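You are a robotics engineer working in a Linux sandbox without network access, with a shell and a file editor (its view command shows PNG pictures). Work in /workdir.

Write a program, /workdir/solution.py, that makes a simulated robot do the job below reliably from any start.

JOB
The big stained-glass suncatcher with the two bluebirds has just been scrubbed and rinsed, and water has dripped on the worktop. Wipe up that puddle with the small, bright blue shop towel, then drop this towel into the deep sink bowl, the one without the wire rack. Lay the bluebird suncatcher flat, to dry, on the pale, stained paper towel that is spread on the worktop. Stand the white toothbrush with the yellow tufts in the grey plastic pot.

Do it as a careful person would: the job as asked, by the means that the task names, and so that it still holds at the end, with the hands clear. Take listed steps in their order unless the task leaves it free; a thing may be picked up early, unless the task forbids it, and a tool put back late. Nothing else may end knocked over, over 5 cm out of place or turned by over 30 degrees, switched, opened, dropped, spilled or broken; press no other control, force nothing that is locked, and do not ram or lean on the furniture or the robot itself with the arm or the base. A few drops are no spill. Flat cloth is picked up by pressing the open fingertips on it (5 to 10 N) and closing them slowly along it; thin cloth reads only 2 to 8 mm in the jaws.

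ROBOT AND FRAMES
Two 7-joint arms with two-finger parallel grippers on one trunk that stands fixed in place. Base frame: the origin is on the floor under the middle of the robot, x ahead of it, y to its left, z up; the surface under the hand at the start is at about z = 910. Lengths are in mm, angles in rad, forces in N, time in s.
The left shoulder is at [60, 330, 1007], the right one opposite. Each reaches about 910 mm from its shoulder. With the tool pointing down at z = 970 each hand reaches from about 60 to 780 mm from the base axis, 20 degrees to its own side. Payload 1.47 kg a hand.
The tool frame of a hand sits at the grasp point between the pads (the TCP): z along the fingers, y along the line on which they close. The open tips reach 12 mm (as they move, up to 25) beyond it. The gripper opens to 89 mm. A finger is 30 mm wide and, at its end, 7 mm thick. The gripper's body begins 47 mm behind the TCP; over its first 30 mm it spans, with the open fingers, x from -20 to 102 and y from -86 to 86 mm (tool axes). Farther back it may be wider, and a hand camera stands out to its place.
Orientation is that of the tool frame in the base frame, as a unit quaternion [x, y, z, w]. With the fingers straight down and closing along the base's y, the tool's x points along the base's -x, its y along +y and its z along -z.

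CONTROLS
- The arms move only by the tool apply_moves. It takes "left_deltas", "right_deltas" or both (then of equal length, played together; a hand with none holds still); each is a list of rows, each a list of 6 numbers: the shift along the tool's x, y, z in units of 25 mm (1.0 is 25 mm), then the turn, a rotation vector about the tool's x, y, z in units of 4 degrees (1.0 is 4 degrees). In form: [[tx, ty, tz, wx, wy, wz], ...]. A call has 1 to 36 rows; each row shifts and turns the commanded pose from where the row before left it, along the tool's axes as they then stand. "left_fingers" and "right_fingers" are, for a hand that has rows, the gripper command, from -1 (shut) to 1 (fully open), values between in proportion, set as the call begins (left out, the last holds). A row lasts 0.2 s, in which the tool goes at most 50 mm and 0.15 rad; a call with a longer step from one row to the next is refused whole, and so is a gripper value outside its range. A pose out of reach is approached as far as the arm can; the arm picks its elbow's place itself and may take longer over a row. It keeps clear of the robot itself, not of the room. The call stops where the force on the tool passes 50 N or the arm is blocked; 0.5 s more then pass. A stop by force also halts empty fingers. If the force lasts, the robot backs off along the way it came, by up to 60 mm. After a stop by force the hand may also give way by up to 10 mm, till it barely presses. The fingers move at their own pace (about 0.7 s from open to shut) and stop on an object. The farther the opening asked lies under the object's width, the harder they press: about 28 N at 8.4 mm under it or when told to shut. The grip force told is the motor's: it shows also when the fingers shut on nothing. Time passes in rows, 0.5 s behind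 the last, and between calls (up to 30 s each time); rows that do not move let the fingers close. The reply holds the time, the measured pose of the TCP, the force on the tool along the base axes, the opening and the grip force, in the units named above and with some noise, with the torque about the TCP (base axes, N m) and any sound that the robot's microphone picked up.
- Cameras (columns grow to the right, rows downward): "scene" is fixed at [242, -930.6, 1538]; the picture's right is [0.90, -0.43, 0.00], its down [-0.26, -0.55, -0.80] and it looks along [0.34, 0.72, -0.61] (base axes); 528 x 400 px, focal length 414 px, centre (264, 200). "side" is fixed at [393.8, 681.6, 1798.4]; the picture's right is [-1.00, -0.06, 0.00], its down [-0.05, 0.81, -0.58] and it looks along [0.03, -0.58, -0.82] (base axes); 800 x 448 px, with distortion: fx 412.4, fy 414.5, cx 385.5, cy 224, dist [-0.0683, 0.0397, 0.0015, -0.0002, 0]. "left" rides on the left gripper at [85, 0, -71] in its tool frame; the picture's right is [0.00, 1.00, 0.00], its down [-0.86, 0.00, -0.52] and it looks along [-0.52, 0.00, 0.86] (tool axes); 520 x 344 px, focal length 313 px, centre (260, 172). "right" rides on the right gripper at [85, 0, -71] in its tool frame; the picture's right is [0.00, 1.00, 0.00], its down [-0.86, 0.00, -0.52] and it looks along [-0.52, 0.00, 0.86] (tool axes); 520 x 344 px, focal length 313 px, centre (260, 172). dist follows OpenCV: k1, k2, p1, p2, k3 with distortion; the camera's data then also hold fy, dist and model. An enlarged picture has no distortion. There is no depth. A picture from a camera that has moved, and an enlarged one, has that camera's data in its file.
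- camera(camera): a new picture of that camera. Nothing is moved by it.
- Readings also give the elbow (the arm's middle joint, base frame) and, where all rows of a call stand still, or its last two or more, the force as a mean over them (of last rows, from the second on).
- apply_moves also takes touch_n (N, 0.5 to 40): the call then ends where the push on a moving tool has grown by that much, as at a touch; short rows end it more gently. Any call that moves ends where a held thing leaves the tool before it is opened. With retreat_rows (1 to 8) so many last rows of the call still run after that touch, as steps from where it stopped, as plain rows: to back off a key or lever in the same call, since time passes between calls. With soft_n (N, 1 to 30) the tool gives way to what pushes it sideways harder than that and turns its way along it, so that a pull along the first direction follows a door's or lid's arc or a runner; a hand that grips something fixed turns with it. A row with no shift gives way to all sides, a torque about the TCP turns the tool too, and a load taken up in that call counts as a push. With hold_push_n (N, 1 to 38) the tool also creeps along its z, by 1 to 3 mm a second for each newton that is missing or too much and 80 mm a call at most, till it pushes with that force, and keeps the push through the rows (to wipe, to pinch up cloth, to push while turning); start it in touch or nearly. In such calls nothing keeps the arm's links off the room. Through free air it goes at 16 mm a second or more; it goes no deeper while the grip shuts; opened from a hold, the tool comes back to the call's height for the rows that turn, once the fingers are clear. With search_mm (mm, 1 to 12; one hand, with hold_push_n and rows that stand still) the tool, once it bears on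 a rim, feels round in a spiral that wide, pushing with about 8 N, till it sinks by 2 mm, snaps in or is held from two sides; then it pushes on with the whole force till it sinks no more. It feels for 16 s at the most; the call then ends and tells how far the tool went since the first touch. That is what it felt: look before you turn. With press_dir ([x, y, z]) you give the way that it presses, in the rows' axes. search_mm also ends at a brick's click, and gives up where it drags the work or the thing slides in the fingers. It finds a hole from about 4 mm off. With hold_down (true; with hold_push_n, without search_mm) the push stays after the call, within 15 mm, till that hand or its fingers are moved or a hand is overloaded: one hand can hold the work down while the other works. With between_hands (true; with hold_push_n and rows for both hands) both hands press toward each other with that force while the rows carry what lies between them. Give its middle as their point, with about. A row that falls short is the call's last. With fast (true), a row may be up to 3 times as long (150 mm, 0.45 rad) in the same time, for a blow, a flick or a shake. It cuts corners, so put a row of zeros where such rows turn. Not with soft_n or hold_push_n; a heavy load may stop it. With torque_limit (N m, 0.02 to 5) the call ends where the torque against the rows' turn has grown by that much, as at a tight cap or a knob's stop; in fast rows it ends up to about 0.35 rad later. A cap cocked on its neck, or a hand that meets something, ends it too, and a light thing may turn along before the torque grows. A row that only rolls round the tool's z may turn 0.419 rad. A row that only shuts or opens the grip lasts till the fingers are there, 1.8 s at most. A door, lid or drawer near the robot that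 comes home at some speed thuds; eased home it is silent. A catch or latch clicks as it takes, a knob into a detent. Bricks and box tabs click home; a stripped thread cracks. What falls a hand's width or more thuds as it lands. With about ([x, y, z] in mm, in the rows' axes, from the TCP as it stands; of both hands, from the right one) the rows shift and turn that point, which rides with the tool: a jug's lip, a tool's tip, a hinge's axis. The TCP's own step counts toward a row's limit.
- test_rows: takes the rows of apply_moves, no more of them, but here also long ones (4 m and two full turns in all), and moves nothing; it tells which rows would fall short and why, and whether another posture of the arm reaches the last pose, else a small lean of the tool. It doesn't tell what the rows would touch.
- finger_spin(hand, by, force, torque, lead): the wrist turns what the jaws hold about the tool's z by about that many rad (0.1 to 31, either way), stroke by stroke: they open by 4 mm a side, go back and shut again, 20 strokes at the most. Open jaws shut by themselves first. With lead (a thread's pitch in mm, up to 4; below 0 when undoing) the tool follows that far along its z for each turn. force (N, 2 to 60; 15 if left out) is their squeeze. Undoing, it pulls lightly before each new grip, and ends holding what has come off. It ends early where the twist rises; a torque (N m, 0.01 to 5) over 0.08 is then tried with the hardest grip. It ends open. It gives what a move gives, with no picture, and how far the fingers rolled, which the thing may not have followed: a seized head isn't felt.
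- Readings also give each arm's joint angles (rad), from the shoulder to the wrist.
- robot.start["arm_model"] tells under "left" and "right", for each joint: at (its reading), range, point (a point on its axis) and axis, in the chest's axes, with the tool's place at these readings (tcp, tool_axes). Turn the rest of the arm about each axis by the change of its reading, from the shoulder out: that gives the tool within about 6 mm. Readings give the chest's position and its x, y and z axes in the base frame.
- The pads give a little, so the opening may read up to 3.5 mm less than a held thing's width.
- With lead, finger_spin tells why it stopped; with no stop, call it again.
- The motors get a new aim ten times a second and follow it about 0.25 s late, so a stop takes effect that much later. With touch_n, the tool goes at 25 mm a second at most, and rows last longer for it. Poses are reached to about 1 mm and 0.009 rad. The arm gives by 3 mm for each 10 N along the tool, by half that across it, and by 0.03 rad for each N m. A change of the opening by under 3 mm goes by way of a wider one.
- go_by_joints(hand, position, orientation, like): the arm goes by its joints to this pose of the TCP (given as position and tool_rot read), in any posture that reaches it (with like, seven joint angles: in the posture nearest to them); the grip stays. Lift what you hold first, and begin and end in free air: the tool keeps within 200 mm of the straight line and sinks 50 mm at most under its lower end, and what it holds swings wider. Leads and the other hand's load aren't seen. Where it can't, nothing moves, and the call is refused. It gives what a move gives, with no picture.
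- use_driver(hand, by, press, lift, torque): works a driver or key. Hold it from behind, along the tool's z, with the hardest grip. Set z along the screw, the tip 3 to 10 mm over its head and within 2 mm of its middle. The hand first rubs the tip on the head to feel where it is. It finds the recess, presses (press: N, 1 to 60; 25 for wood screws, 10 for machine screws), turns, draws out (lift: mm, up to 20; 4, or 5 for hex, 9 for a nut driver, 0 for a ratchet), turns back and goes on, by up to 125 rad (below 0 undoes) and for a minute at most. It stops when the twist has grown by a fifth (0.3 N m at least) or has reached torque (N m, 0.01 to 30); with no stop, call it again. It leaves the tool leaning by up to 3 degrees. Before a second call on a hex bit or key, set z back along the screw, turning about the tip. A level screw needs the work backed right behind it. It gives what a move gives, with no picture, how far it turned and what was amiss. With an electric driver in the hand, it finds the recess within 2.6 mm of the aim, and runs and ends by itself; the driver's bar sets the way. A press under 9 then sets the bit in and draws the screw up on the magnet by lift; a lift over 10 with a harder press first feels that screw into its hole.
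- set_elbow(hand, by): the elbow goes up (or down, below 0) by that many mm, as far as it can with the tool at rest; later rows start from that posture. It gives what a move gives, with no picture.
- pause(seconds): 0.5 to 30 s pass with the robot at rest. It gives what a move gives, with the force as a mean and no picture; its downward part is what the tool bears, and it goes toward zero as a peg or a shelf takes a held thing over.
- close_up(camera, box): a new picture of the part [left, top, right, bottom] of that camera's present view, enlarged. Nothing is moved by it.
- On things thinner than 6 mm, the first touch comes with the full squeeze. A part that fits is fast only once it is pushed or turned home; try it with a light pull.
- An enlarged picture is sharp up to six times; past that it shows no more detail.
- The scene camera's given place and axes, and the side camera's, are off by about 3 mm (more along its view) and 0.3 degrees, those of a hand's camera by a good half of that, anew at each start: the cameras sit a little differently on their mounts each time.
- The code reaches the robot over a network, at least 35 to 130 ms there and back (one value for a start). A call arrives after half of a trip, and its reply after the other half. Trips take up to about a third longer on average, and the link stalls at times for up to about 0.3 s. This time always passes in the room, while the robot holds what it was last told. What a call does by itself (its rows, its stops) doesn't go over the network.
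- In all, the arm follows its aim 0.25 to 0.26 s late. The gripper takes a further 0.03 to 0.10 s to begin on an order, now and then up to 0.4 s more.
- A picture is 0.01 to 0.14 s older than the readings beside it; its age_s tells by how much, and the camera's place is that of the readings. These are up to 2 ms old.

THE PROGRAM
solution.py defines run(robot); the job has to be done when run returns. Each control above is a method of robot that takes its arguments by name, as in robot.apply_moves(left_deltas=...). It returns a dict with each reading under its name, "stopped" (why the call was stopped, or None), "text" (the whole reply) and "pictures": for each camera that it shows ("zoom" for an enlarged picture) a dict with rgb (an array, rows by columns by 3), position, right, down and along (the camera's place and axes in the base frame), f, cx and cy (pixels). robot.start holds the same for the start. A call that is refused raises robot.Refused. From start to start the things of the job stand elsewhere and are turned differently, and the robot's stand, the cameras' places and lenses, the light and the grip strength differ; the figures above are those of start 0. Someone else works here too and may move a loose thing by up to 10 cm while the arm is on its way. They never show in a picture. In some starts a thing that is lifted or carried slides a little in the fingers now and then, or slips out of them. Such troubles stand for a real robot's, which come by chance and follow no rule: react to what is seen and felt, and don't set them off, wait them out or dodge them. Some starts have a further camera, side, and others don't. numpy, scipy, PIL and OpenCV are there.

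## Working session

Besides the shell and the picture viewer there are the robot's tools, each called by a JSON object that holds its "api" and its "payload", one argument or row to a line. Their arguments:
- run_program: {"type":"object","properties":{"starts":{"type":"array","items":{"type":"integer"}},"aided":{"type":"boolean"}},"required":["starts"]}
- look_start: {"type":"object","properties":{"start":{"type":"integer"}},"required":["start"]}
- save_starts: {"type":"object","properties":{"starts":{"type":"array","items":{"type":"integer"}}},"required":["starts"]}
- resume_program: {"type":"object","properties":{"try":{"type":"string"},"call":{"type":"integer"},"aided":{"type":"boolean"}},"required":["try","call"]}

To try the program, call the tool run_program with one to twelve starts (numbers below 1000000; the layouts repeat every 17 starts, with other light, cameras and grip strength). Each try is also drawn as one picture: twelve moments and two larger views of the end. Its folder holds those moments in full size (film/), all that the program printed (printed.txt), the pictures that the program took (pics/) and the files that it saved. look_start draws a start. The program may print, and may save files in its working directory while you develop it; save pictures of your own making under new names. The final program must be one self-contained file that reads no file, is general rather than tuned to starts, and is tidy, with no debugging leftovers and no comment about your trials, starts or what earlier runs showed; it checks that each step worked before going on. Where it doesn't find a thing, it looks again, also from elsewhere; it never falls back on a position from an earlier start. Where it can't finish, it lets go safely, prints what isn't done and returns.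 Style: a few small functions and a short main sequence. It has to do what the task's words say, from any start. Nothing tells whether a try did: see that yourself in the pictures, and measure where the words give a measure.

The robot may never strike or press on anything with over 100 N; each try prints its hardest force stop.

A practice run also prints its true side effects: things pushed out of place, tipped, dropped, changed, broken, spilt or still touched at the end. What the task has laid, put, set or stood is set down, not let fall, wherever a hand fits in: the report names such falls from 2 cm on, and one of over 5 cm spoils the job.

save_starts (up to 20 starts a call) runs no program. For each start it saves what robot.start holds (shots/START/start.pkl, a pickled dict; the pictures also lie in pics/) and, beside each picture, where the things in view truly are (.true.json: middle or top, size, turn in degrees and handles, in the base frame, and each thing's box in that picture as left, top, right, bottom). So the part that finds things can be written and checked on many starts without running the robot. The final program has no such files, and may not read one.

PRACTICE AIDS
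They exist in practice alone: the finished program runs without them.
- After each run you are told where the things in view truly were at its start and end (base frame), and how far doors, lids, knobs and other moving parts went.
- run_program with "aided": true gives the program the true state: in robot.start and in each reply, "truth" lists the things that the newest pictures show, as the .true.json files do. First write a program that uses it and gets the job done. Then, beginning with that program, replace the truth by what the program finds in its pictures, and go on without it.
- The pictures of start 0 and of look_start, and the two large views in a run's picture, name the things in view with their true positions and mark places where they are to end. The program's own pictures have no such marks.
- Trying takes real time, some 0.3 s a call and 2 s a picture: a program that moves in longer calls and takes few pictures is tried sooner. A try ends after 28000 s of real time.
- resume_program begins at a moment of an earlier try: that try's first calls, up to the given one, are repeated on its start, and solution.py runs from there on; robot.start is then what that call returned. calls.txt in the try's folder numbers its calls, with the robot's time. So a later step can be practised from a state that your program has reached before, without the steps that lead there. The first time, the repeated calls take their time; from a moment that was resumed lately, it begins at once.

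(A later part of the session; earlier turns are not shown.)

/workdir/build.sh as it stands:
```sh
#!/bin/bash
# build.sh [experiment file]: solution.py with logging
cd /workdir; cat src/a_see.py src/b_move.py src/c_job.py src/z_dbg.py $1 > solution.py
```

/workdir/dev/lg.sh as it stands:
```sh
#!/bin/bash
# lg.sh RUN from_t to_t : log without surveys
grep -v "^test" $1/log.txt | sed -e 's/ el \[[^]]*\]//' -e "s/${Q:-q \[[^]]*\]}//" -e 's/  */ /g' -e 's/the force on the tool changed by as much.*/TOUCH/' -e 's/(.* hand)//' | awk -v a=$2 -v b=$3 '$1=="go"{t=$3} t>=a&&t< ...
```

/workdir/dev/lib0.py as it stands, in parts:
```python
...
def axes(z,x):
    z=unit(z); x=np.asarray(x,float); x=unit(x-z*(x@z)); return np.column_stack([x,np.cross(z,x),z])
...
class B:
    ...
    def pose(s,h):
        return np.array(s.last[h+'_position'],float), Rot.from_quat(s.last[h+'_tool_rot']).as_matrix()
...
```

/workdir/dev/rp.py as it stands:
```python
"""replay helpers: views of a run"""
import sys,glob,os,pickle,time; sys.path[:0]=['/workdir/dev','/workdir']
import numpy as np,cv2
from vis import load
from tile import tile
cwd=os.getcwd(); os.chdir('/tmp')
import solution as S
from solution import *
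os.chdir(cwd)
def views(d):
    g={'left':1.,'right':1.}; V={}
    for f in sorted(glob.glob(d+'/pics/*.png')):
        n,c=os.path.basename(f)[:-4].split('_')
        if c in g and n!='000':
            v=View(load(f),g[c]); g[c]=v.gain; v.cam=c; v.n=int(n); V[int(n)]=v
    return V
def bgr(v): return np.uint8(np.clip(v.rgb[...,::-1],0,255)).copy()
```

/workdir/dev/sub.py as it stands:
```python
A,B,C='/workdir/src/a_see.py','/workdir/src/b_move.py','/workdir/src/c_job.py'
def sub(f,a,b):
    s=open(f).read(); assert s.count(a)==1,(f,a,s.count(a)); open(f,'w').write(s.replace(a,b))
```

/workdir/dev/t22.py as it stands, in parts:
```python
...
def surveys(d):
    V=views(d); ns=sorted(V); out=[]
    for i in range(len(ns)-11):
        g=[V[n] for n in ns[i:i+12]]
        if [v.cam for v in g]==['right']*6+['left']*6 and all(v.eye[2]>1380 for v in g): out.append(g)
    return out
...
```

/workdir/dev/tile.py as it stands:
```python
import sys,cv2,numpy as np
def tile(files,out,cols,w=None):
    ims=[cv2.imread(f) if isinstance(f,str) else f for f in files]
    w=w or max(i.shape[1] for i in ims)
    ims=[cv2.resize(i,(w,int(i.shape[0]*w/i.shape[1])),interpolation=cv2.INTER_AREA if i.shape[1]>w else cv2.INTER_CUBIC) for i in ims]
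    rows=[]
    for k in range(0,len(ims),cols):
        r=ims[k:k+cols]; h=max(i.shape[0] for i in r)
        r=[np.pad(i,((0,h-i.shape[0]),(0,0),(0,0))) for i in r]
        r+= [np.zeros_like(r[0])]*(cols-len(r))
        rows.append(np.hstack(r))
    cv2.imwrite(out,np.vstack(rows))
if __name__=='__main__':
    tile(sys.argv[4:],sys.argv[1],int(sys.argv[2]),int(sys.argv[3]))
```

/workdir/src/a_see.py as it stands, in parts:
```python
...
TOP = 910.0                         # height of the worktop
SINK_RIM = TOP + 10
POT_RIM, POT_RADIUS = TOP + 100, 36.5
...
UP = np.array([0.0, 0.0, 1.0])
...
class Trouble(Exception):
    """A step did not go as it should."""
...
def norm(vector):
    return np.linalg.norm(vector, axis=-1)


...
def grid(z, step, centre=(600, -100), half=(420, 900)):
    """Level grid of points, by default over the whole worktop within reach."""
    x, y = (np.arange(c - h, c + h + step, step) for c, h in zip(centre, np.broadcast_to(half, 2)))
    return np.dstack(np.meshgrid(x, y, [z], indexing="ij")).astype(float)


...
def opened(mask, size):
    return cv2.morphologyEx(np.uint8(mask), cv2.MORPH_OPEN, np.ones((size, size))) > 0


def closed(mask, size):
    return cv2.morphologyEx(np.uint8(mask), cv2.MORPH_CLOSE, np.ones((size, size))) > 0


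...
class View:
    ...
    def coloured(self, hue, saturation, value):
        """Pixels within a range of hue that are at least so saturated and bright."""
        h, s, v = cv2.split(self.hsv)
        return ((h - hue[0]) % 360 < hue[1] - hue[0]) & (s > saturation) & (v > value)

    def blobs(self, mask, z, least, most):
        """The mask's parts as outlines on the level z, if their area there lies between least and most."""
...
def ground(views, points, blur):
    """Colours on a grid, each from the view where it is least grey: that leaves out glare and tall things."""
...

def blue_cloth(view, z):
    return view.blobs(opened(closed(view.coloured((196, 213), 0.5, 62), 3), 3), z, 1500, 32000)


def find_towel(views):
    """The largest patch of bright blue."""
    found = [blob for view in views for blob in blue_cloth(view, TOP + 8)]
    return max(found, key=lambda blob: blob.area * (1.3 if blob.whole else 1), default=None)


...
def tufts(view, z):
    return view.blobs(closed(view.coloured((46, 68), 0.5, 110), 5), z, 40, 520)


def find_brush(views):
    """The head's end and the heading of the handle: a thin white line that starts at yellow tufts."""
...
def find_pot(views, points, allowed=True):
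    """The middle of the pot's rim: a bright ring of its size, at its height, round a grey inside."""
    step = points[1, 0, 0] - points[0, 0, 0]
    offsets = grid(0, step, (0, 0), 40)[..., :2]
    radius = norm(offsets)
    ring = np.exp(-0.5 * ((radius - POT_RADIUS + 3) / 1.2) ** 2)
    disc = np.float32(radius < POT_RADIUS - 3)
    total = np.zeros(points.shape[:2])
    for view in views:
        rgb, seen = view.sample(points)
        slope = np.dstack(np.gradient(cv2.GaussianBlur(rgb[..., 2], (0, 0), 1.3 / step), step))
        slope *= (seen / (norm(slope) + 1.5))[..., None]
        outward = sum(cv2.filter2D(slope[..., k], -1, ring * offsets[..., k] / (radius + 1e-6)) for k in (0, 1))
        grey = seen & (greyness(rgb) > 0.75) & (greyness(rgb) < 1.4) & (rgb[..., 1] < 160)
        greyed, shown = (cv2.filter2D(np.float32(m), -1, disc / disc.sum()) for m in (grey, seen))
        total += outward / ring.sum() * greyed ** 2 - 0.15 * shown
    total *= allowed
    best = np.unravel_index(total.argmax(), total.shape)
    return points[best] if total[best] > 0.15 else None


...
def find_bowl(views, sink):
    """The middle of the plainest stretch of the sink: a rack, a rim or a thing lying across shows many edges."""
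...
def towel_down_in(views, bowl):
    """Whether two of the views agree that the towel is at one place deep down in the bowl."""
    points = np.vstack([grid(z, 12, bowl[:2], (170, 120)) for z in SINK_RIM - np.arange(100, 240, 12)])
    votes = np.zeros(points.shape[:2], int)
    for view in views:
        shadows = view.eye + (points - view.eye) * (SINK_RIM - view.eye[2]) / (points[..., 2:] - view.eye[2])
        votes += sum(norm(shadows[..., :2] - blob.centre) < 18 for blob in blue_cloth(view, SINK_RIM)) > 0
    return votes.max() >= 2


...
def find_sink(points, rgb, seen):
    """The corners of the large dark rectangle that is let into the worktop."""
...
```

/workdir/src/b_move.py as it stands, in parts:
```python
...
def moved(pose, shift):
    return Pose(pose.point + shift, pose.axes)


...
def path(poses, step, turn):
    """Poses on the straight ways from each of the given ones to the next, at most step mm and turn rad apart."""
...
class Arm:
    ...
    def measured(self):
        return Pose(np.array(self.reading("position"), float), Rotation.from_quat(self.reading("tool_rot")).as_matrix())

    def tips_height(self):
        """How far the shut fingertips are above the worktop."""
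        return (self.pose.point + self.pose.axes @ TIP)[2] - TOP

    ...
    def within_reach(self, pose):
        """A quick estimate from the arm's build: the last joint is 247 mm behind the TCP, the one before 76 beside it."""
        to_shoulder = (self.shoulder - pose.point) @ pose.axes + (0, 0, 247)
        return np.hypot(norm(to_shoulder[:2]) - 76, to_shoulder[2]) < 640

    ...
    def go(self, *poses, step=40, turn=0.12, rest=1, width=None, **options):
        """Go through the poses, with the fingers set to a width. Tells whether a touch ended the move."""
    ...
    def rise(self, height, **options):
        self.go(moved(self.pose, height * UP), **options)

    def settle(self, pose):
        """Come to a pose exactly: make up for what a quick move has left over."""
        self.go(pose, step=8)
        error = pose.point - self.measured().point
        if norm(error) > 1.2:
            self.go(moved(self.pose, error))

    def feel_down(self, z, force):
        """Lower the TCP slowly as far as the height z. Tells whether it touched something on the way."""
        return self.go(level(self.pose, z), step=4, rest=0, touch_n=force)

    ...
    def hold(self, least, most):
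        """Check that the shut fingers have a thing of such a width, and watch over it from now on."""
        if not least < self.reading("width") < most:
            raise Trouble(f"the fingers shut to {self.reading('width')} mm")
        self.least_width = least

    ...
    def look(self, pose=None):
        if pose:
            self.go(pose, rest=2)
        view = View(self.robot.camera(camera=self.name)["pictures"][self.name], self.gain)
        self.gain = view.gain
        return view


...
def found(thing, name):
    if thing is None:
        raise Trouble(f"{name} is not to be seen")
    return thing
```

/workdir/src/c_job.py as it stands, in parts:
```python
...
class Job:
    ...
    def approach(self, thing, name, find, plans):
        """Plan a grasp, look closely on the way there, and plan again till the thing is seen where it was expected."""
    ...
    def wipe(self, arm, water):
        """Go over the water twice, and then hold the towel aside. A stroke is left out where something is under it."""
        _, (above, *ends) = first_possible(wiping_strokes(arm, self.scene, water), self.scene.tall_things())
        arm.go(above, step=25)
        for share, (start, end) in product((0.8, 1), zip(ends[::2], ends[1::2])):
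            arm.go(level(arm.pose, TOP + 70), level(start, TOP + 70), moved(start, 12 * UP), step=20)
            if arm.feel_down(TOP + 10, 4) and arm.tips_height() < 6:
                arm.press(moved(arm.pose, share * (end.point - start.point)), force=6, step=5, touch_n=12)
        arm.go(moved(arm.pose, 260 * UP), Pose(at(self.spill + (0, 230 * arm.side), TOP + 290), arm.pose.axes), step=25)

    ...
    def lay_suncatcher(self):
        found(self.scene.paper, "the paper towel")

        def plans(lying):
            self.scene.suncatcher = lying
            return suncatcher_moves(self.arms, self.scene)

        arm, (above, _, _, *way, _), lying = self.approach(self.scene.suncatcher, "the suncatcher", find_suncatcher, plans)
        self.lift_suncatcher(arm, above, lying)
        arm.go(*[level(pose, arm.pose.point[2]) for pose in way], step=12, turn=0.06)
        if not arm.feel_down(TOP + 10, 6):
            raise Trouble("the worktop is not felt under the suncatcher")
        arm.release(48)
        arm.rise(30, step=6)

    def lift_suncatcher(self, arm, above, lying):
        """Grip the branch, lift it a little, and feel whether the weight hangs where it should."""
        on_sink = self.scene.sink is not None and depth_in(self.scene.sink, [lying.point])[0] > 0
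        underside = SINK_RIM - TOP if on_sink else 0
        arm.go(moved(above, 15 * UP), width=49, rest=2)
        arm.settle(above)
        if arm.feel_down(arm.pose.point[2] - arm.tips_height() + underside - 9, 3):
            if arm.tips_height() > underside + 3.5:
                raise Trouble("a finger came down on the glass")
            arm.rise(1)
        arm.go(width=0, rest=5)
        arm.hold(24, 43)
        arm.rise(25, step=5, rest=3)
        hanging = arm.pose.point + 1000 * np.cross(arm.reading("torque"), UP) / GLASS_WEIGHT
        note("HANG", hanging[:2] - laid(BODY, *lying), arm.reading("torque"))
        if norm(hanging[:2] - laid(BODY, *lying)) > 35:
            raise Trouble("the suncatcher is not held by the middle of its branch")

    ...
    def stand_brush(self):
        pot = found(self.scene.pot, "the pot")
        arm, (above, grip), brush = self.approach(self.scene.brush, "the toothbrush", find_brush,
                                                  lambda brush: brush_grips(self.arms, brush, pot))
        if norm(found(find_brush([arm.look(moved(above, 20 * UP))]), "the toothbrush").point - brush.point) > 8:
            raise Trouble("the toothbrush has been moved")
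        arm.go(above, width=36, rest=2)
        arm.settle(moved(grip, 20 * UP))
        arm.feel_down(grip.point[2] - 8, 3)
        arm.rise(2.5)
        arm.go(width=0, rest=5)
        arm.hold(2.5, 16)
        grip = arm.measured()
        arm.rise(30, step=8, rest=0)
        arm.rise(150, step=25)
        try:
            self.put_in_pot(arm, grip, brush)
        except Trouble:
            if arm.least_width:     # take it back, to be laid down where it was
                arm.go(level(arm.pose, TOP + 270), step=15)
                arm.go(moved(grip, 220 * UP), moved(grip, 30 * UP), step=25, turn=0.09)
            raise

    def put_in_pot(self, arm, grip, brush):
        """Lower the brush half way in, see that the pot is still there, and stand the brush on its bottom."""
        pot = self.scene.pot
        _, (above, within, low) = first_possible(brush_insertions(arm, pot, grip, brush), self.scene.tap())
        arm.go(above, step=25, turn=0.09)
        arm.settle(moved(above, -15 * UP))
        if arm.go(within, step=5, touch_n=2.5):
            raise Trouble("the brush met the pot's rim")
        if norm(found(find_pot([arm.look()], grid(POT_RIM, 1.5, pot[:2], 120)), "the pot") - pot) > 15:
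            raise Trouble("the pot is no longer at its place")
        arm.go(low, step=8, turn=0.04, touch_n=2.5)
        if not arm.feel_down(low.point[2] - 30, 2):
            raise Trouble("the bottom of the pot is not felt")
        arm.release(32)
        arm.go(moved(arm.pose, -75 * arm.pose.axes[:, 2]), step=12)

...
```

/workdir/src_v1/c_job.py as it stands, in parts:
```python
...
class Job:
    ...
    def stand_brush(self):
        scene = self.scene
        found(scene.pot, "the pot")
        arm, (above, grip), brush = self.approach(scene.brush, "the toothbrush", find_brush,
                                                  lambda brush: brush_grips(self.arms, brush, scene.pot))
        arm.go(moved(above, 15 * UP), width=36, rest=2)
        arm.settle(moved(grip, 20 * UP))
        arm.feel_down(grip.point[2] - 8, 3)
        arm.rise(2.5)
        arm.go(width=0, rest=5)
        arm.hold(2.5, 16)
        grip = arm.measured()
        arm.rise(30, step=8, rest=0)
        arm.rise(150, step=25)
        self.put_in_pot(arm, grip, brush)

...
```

```bash
cd /workdir && grep -E "CLOSE the tooth" runs/018_start207/log.txt | head -4; W=170 dev/lg.sh runs/018_start209 215 345 | grep -v -E "1250\.\]" | head -40; cat > dev/t27.py <<'E'
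import sys; sys.path.insert(0,'/workdir/dev')
from rp import *
V=views('/workdir/runs/018_start207')
hov=[v for v in V.values() if v.eye[2]<1105 and v.cam=='left']
for v in hov[:4]:
    print(v.n,v.eye,find_brush([v]),[(b.centre,round(b.area)) for b in tufts(v,TOP+7)], find_brush([V[max(n for n in V if n<v.n)]]))
ims=[bgr(hov[0]),bgr(V[max(n for n in V if n<hov[0].n)])]
V=views('/workdir/runs/018_start209')
cl=[v for v in V.values() if v.eye[2]<1200 and v.cam=='right']
print([(v.n,v.eye) for v in cl[:5]])
ims+=[bgr(cl[1]),bgr(cl[2])]
V=views('/workdir/runs/018_start210')
cl=[v for v in V.values() if v.eye[2]<1300 and v.eye[2]>1200 and v.cam=='right']
print([(v.n,v.eye) for v in cl[:5]])
ims+=[bgr(cl[0]),bgr(cl[2])]
cv2.imwrite('/workdir/dev/o1.png',np.vstack([np.hstack(ims[:2]),np.hstack(ims[2:4]),np.hstack(ims[4:6])]))
E
python3 dev/t27.py
```

```text
CLOSE the toothbrush Lying(point=array([350.66,  59.35, 910.  ]), heading=np.float64(91.0))
CLOSE the toothbrush Lying(point=array([349.41,  59.09, 910.  ]), heading=np.float64(90.0))
CLOSE the toothbrush Lying(point=array([349.31,  59.51, 910.  ]), heading=np.float64(90.0))
CLOSE the toothbrush Lying(point=array([348.54,  59.6 , 910.  ]), heading=np.float64(90.0))
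SCENE pot [ 488. 220. 1010.] brush (array([349.14, 60.28, 910. ]), np.float64(91.0)) sun (array([ 591.14, -287.69, 925.44]), np.float64(1.7)) paper [635.71 46.17] towel (
go right 236.9 [ 590.04 -251.42 1060.8 ] [-2.14 1.72 0.8 ] [ 0.02 -0.51 -0.86] F [-0.2, 0.0, -0.3] w 88.9 
CLOSE the suncatcher Lying(point=array([ 593.36, -281.75, 926.7 ]), heading=np.float64(1.9907798810073416))
go right 239.9 [ 595.35 -281.68 980. ] [-1.45 -0.62 1.7 ] [ 0. -0.21 -0.98] F [0.5, 0.5, -0.3] w 48.9 
go right 241.1 [ 595.35 -281.68 965. ] [-2.95 -0.42 -0.3 ] [ 0. -0.21 -0.98] F [0.9, -0.1, 0.3] w 48.9 
go right 242.1 [ 598.31 -281.25 965.3 ] [-1.61 0.05 0.7 ] [ 0.01 -0.21 -0.98] F [0.3, 0.2, 0.2] w 48.9 
go right 244.5 [ 598.31 -281.25 937.59] [-0.31 -0.25 2.41] [ 0. -0.21 -0.98] F [-0.5, 0.5, -0.1] w 48.9 stopped in row 7 : TOUCH
go right 245.5 [ 598. -281.5 941. ] [0.1 0. 0.2] [ 0. -0.21 -0.98] F [0.3, -0.3, 0.2] w 48.9 
go right 247.3 [ 598. -281.5 941. ] [-0.2 0.1 0.3] [ 0. -0.21 -0.98] F [0.3, 0.3, 0.5] w 34.5 
go right 249.5 [ 598. -281.5 966. ] [ 1.5 0.3 -1.1] [ 0.01 -0.21 -0.98] F [-0.6, -0.6, -4.9] w 34.5 
HANG [ 0.49 -4.16] [0.01, 0.24, 0.03]
go right 253.0 [652.66 -9.3 966. ] [ -32.76 -161.8 -0.2 ] [ 0.08 -0.19 -0.98] F [-0.1, 0.5, 0.2] w 0.0 stopped in row 15 : the held thing left the tool; the commanded pos
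TROUBLE the thing slipped out of the fingers
go right 255.0 [ 619.9 -171.1 1110. ] [-1.2 -1.3 0.8] [ 0.08 -0.19 -0.98] F [0.2, 0.0, -0.1] w 0.0 
SCENE pot [ 488. 220. 1010.] brush (array([347.83, 59.61, 910. ]), np.float64(90.0)) sun (array([ 609.14, -204.44, 928.39]), np.float64(9.0)) paper [635.83 46.05] towel (
PALE 0.0
go right 299.6 [ 603.48 -168.59 1063.75] [1.22 0.19 0.85] [ 0.07 -0.51 -0.86] F [1.2, 0.6, -0.1] w 88.5 
CLOSE the suncatcher Lying(point=array([ 612.42, -199.6 , 925.76]), heading=np.float64(8.569215300043396))
go right 302.6 [ 614.4 -199.3 980. ] [2.5 0.9 1.8] [ 0.03 -0.21 -0.98] F [-0.9, -0.4, 1.0] w 49.0 
go right 303.9 [ 614.4 -199.3 965. ] [ 1.2 -1.1 1.3] [ 0.03 -0.21 -0.98] F [-0.7, 0.8, -0.1] w 49.0 
go right 304.9 [ 613.2 -198.21 963.7 ] [ 1.5 -0.29 1.4 ] [ 0.03 -0.21 -0.98] F [0.6, -0.5, 0.3] w 49.0 
go right 307.1 [ 613.2 -198.21 927.59] [-1.4 0.61 14.61] [ 0.03 -0.21 -0.98] F [-0.1, 0.7, 1.0] w 49.0 stopped in row 8 : TOUCH
TROUBLE a finger came down on the glass
go right 308.7 [ 611.8 -197.6 942.2] [-0.2 -0.6 0.1] [ 0.03 -0.21 -0.98] F [-0.6, 0.6, 0.0] w 73.9 
go right 310.7 [ 611.8 -197.6 1110. ] [ 3.2 -0.7 -0.7] [ 0.03 -0.21 -0.98] F [0.4, -0.5, -0.1] w 73.9 
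210 [ 348.5  122.4 1096.3] Lying(point=array([333.91,  58.96, 910.  ]), heading=np.float64(83.0)) [(array([341.45,  71.13]), 164)] Lying(point=array([350.66,  59.35, 910.  ]), heading=np.float64(91.0))
260 [ 349.3  122.5 1097.7] Lying(point=array([336.09,  58.58, 910.  ]), heading=np.float64(84.0)) [(array([341.43,  71.09]), 164)] Lying(point=array([349.41,  59.09, 910.  ]), heading=np.float64(90.0))
310 [ 348.2  123.  1097.4] Lying(point=array([334.  ,  59.03, 910.  ]), heading=np.float64(83.0)) [(array([341.54,  71.2 ]), 163)] Lying(point=array([349.31,  59.51, 910.  ]), heading=np.float64(90.0))
359 [ 350.   124.9 1096.5] Lying(point=array([336.27,  58.74, 910.  ]), heading=np.float64(84.0)) [(array([341.61,  71.25]), 164)] Lying(point=array([348.54,  59.6 , 910.  ]), heading=np.float64(90.0))
[(52, array([ 794.5,  -87. , 1150.2])), (156, array([ 588.8, -286.6, 1166.2])), (204, array([ 610.4, -204.9, 1168.8])), (247, array([ 614. , -206.3, 1166. ])), (331, array([ 619.3, -199.8, 1163.9]))]
[(104, array([ 255.8,   -1. , 1213.9])), (107, array([ 335.2,  -61.6, 1215.1])), (110, array([ 344.2,   32.4, 1216.3])), (156, array([ 323.8, -286.1, 1229.6])), (160, array([ 321.5, -387.5, 1229.4]))]
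```

View /workdir/dev/o1.png

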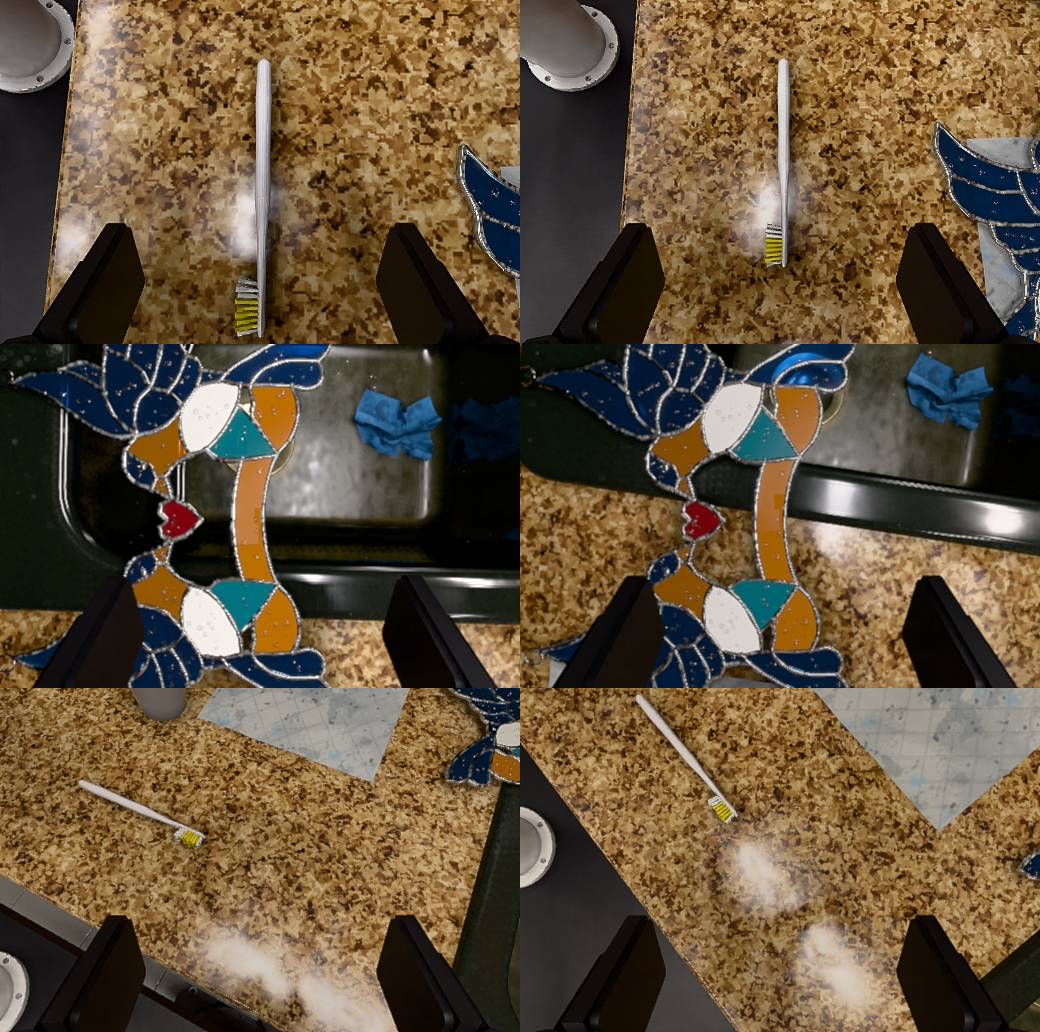

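```bash
cd /workdir && cat > dev/t28.py <<'E'
import sys; sys.path.insert(0,'/workdir/dev')
from rp import *
from t22 import surveys
V=views('/workdir/runs/018_start210')
g=surveys('/workdir/runs/018_start210')[1]
cl=[v for v in V.values() if 1200<v.eye[2]<1300 and v.cam=='right' and v.n>=156][:3]
ims=[]
for v in g[:1]+g[1:2]+g[4:5]+cl:
    m=v.coloured((196,213),0.5,30)
    print(v.n,v.eye,v.gain,[(b.centre,round(b.area)) for b in v.blobs(opened(closed(v.coloured((196, 213), 0.5, 62), 3), 3),SINK_RIM,200,32000)], m.sum(), np.percentile(v.hsv[m][:,2],[10,50,90]) if m.any() else '')
    ims.append(bgr(v))
cv2.imwrite('/workdir/dev/o1.png',np.vstack([np.hstack(ims[:2]),np.hstack(ims[2:4]),np.hstack(ims[4:6])]))
E
python3 dev/t28.py
```

```text
127 [ 329.2 -427.4 1389.4] [0.8  0.77 0.7 ] [(array([ 365.49, -346.61]), 223), (array([ 386.8 , -341.08]), 1018)] 1858 [36.17 49.87 90.68]
129 [ 331.2 -150.6 1388.3] [0.77 0.74 0.67] [(array([ 383.59, -256.27]), 1316)] 1613 [41.02 51.02 90.1 ]
136 [ 442.  -321.4 1390.8] [0.89 0.87 0.81] [(array([ 401.63, -313.03]), 284), (array([ 424.45, -308.32]), 858), (array([ 563.46, -347.79]), 207), (array([ 572.67, -362.22]), 483)] 3920 [40.62 46.4  86.3 ]
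156 [ 323.8 -286.1 1229.6] [0.9  0.88 0.82] [(array([ 371.85, -297.69]), 1204), (array([ 446.43, -662.37]), 501)] 4323 [39.87 49.57 97.15]
160 [ 321.5 -387.5 1229.4] [0.77 0.76 0.69] [(array([ 371.99, -336.92]), 1044)] 3184 [34.85 47.17 86.79]
163 [ 403.8 -338.  1229.8] [0.8  0.78 0.71] [(array([ 411.1 , -317.05]), 638)] 3952 [37.44 46.12 74.97]
```

View /workdir/dev/o1.png

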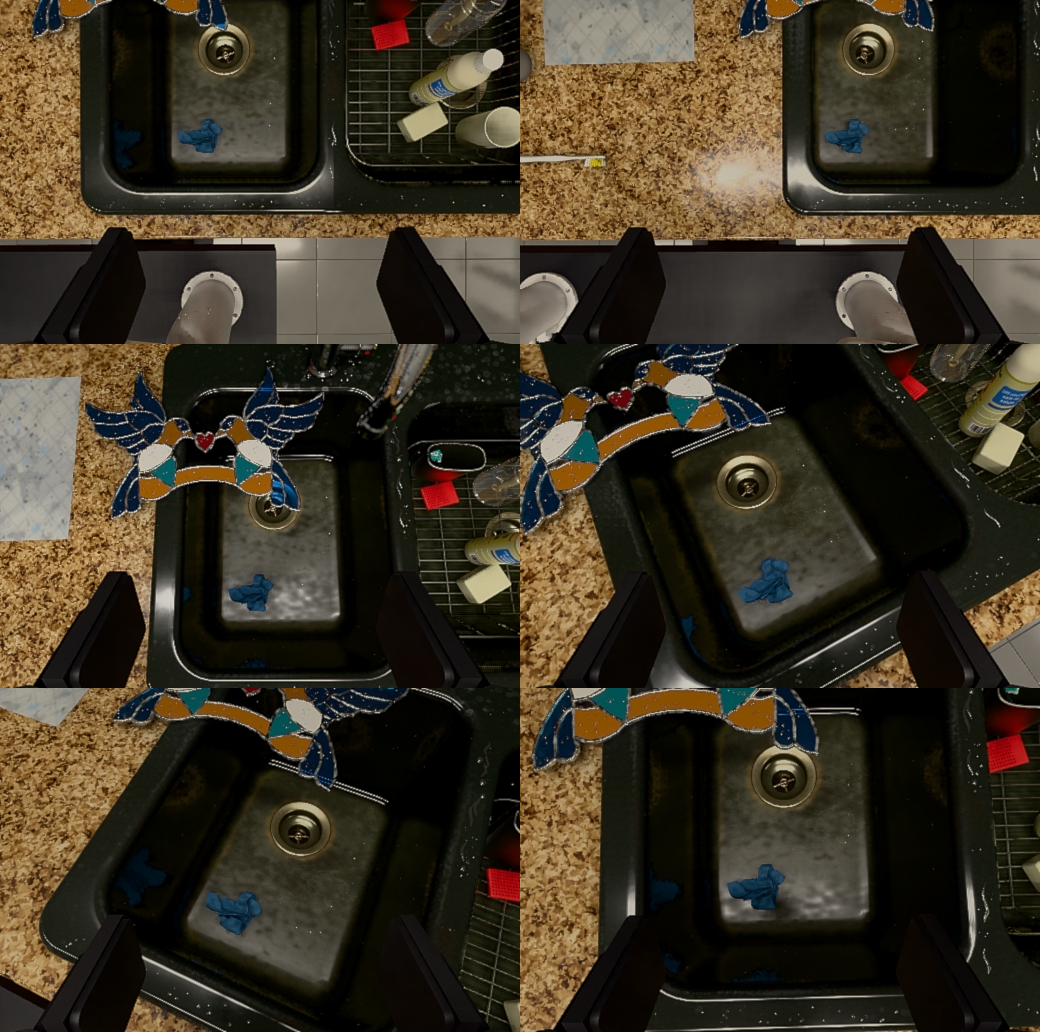

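```bash
cd /workdir && nproc && cat > dev/t29.py <<'E'
import sys; sys.path.insert(0,'/workdir/dev')
from rp import *
from t22 import surveys
from multiprocessing import Pool
def votes(views,bowl,val,least,tol,d0):
    points = np.vstack([grid(z, 8, bowl[:2], (200, 130)) for z in SINK_RIM - np.arange(d0, 230, 12)])
    votes = np.zeros(points.shape[:2], int)
    for view in views:
        shadows = view.eye + (points - view.eye) * (SINK_RIM - view.eye[2]) / (points[..., 2:] - view.eye[2])
        blobs=view.blobs(opened(closed(view.coloured((196, 213), 0.5, val), 3), 3), SINK_RIM, least, 32000)
        votes += sum(norm(shadows[..., :2] - blob.centre) < tol for blob in blobs) > 0
    return votes.max()
def one(d):
    G=surveys(d); pts=grid(TOP,2); rgb,seen=ground(G[0],pts,2.5); bowl=find_bowl(G[0],find_sink(pts,rgb,seen))
    return d[-12:]+' '+' | '.join(''.join(str(votes(g,bowl,*p)) for g in G[:5]) for p in ((62,500,14,160),(50,500,14,160),(42,500,14,160),(50,700,18,160)))
if __name__=='__main__':
    for r in Pool(3).imap(one,sys.argv[1:]): print(r)
E
time python3 dev/t29.py runs/018* runs/014* runs/013* runs/012* runs/011* runs/016*
```

```text
2
018_start207 06666 | 16666 | 16666 | 05556
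018_start208 1444 | 1444 | 1444 | 0444
018_start209 15668 | 15668 | 15668 | 06668
018_start210 16564 | 16564 | 16564 | 15564
014_start109 16666 | 16666 | 16666 | 16666
013_start104 13333 | 13333 | 13333 | 13333
012_start103 1555 | 1555 | 1555 | 1666
012_start104 10111 | 11111 | 11111 | 11111
012_start109 15557 | 15557 | 15557 | 17778
012_start113 17786 | 17787 | 17787 | 16686
012_start116 0778 | 1888 | 1888 | 0888
012_start118 0444 | 0444 | 0444 | 0444
s/011_start0 05555 | 05565 | 15565 | 05685
s/016_start0 1001 | 1001 | 1101 | 0000
real	0m19.066s
user	0m34.282s
sys	0m2.622s
```

```bash
cd /workdir && python3 - <<'E'
import sys; sys.path.insert(0,'/workdir/dev')
from sub import *
sub(A,'''def blue_cloth(view, z):
    return view.blobs(opened(closed(view.coloured((196, 213), 0.5, 62), 3), 3), z, 1500, 32000)
''','''def blue_cloth(view, z, value, least):
    return view.blobs(opened(closed(view.coloured((196, 213), 0.5, value), 3), 3), z, least, 32000)
''')
sub(A,"blue_cloth(view, TOP + 8)]","blue_cloth(view, TOP + 8, 62, 1500)]")
sub(A,"grid(z, 12, bowl[:2], (170, 120)) for z in SINK_RIM - np.arange(100, 240, 12)","grid(z, 8, bowl[:2], (200, 130)) for z in SINK_RIM - np.arange(160, 230, 12)")
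sub(A,"< 18 for blob in blue_cloth(view, SINK_RIM))","< 14 for blob in blue_cloth(view, SINK_RIM, 50, 500))")
sub(B,'''    def settle(self, pose):
        """Come to a pose exactly: make up for what a quick move has left over."""
        self.go(pose, step=8)
        error = pose.point - self.measured().point
        if norm(error) > 1.2:
            self.go(moved(self.pose, error))

''','')
sub(B,'''"""A quick estimate from the arm's build: the last joint is 247 mm behind the TCP, the one before 76 beside it."""''','''"""A quick estimate: the last joint is 247 mm behind the TCP, and the one before it 76 mm to its side."""''')
sub(C,'''        arm.go(moved(above, 15 * UP), width=49, rest=2)
        arm.settle(above)
        if arm.feel_down(arm.pose.point[2] - arm.tips_height() + underside - 9, 3):
            if arm.tips_height() > underside + 3.5:
                raise Trouble("a finger came down on the glass")
            arm.rise(1)
''','''        arm.go(moved(above, 15 * UP), width=49, rest=2)
        arm.go(above, step=6)
        if arm.feel_down(arm.pose.point[2] - arm.tips_height() + underside - 9, 3):
            arm.rise(1)
''')
sub(C,'''        if norm(found(find_brush([arm.look(moved(above, 20 * UP))]), "the toothbrush").point - brush.point) > 8:
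            raise Trouble("the toothbrush has been moved")
        arm.go(above, width=36, rest=2)
        arm.settle(moved(grip, 20 * UP))
''','''        arm.go(moved(above, 15 * UP), width=36, rest=2)
        arm.go(moved(grip, 20 * UP), step=6)
''')
sub(C,"        arm.hold(2.5, 16)\n","        arm.hold(3, 8.5)            # only the neck is that thin\n")
sub(C,"        arm.settle(moved(above, -15 * UP))\n","        arm.go(moved(above, -15 * UP), step=6)\n")
sub(C,"arm.tips_height() < 6:","arm.tips_height() < 7:")
sub(C,'''        arm, (above, _, _, *way, _), lying = self.approach(self.scene.suncatcher, "the suncatcher", find_suncatcher, plans)
''','''        arm, poses, lying = self.approach(self.scene.suncatcher, "the suncatcher", find_suncatcher, plans)
        above, _, _, *way, _ = poses
''')
E
./build.sh; cat > dev/t30.py <<'E'
import sys,re,inspect; sys.path.insert(0,'/workdir/dev')
from rp import *
src=inspect.getsource(S.find_pot).replace("return points[best] if total[best] > 0.15 else None","return points[best], total[best]")
exec(src,S.__dict__)
for d in sys.argv[1:]:
    m=re.search(r'SCENE pot \[([^\]]*)\]',open(d+'/log.txt').read()); pot=np.array(m.group(1).split(),float)
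    o=[]
    for n,v in views(d).items():
        if norm(v.eye[:2]-pot[:2])<170 and 1050<v.eye[2]<1095 and v.axes[2,2]>-0.5:
            p,s=S.find_pot([v], grid(POT_RIM, 1.5, pot[:2], 120)); o.append(f'{n}: d={norm(p-pot):.0f} s={s:.2f}')
    print(d[-12:],o)
E
python3 dev/t30.py runs/018* runs/014* runs/013* runs/012* runs/011*
```

```text
018_start207 []
018_start208 ['222: d=3 s=0.38']
018_start209 ['453: d=2 s=0.43']
018_start210 ['404: d=3 s=0.38']
014_start109 ['283: d=2 s=0.52', '354: d=3 s=0.52', '425: d=3 s=0.50']
013_start104 ['309: d=3 s=0.47', '381: d=3 s=0.50']Traceback (most recent call last):
  File "/workdir/dev/t30.py", line 6, in <module>
    m=re.search(r'SCENE pot \[([^\]]*)\]',open(d+'/log.txt').read()); pot=np.array(m.group(1).split(),float)
                                                                                   ^^^^^^^
AttributeError: 'NoneType' object has no attribute 'group'
```

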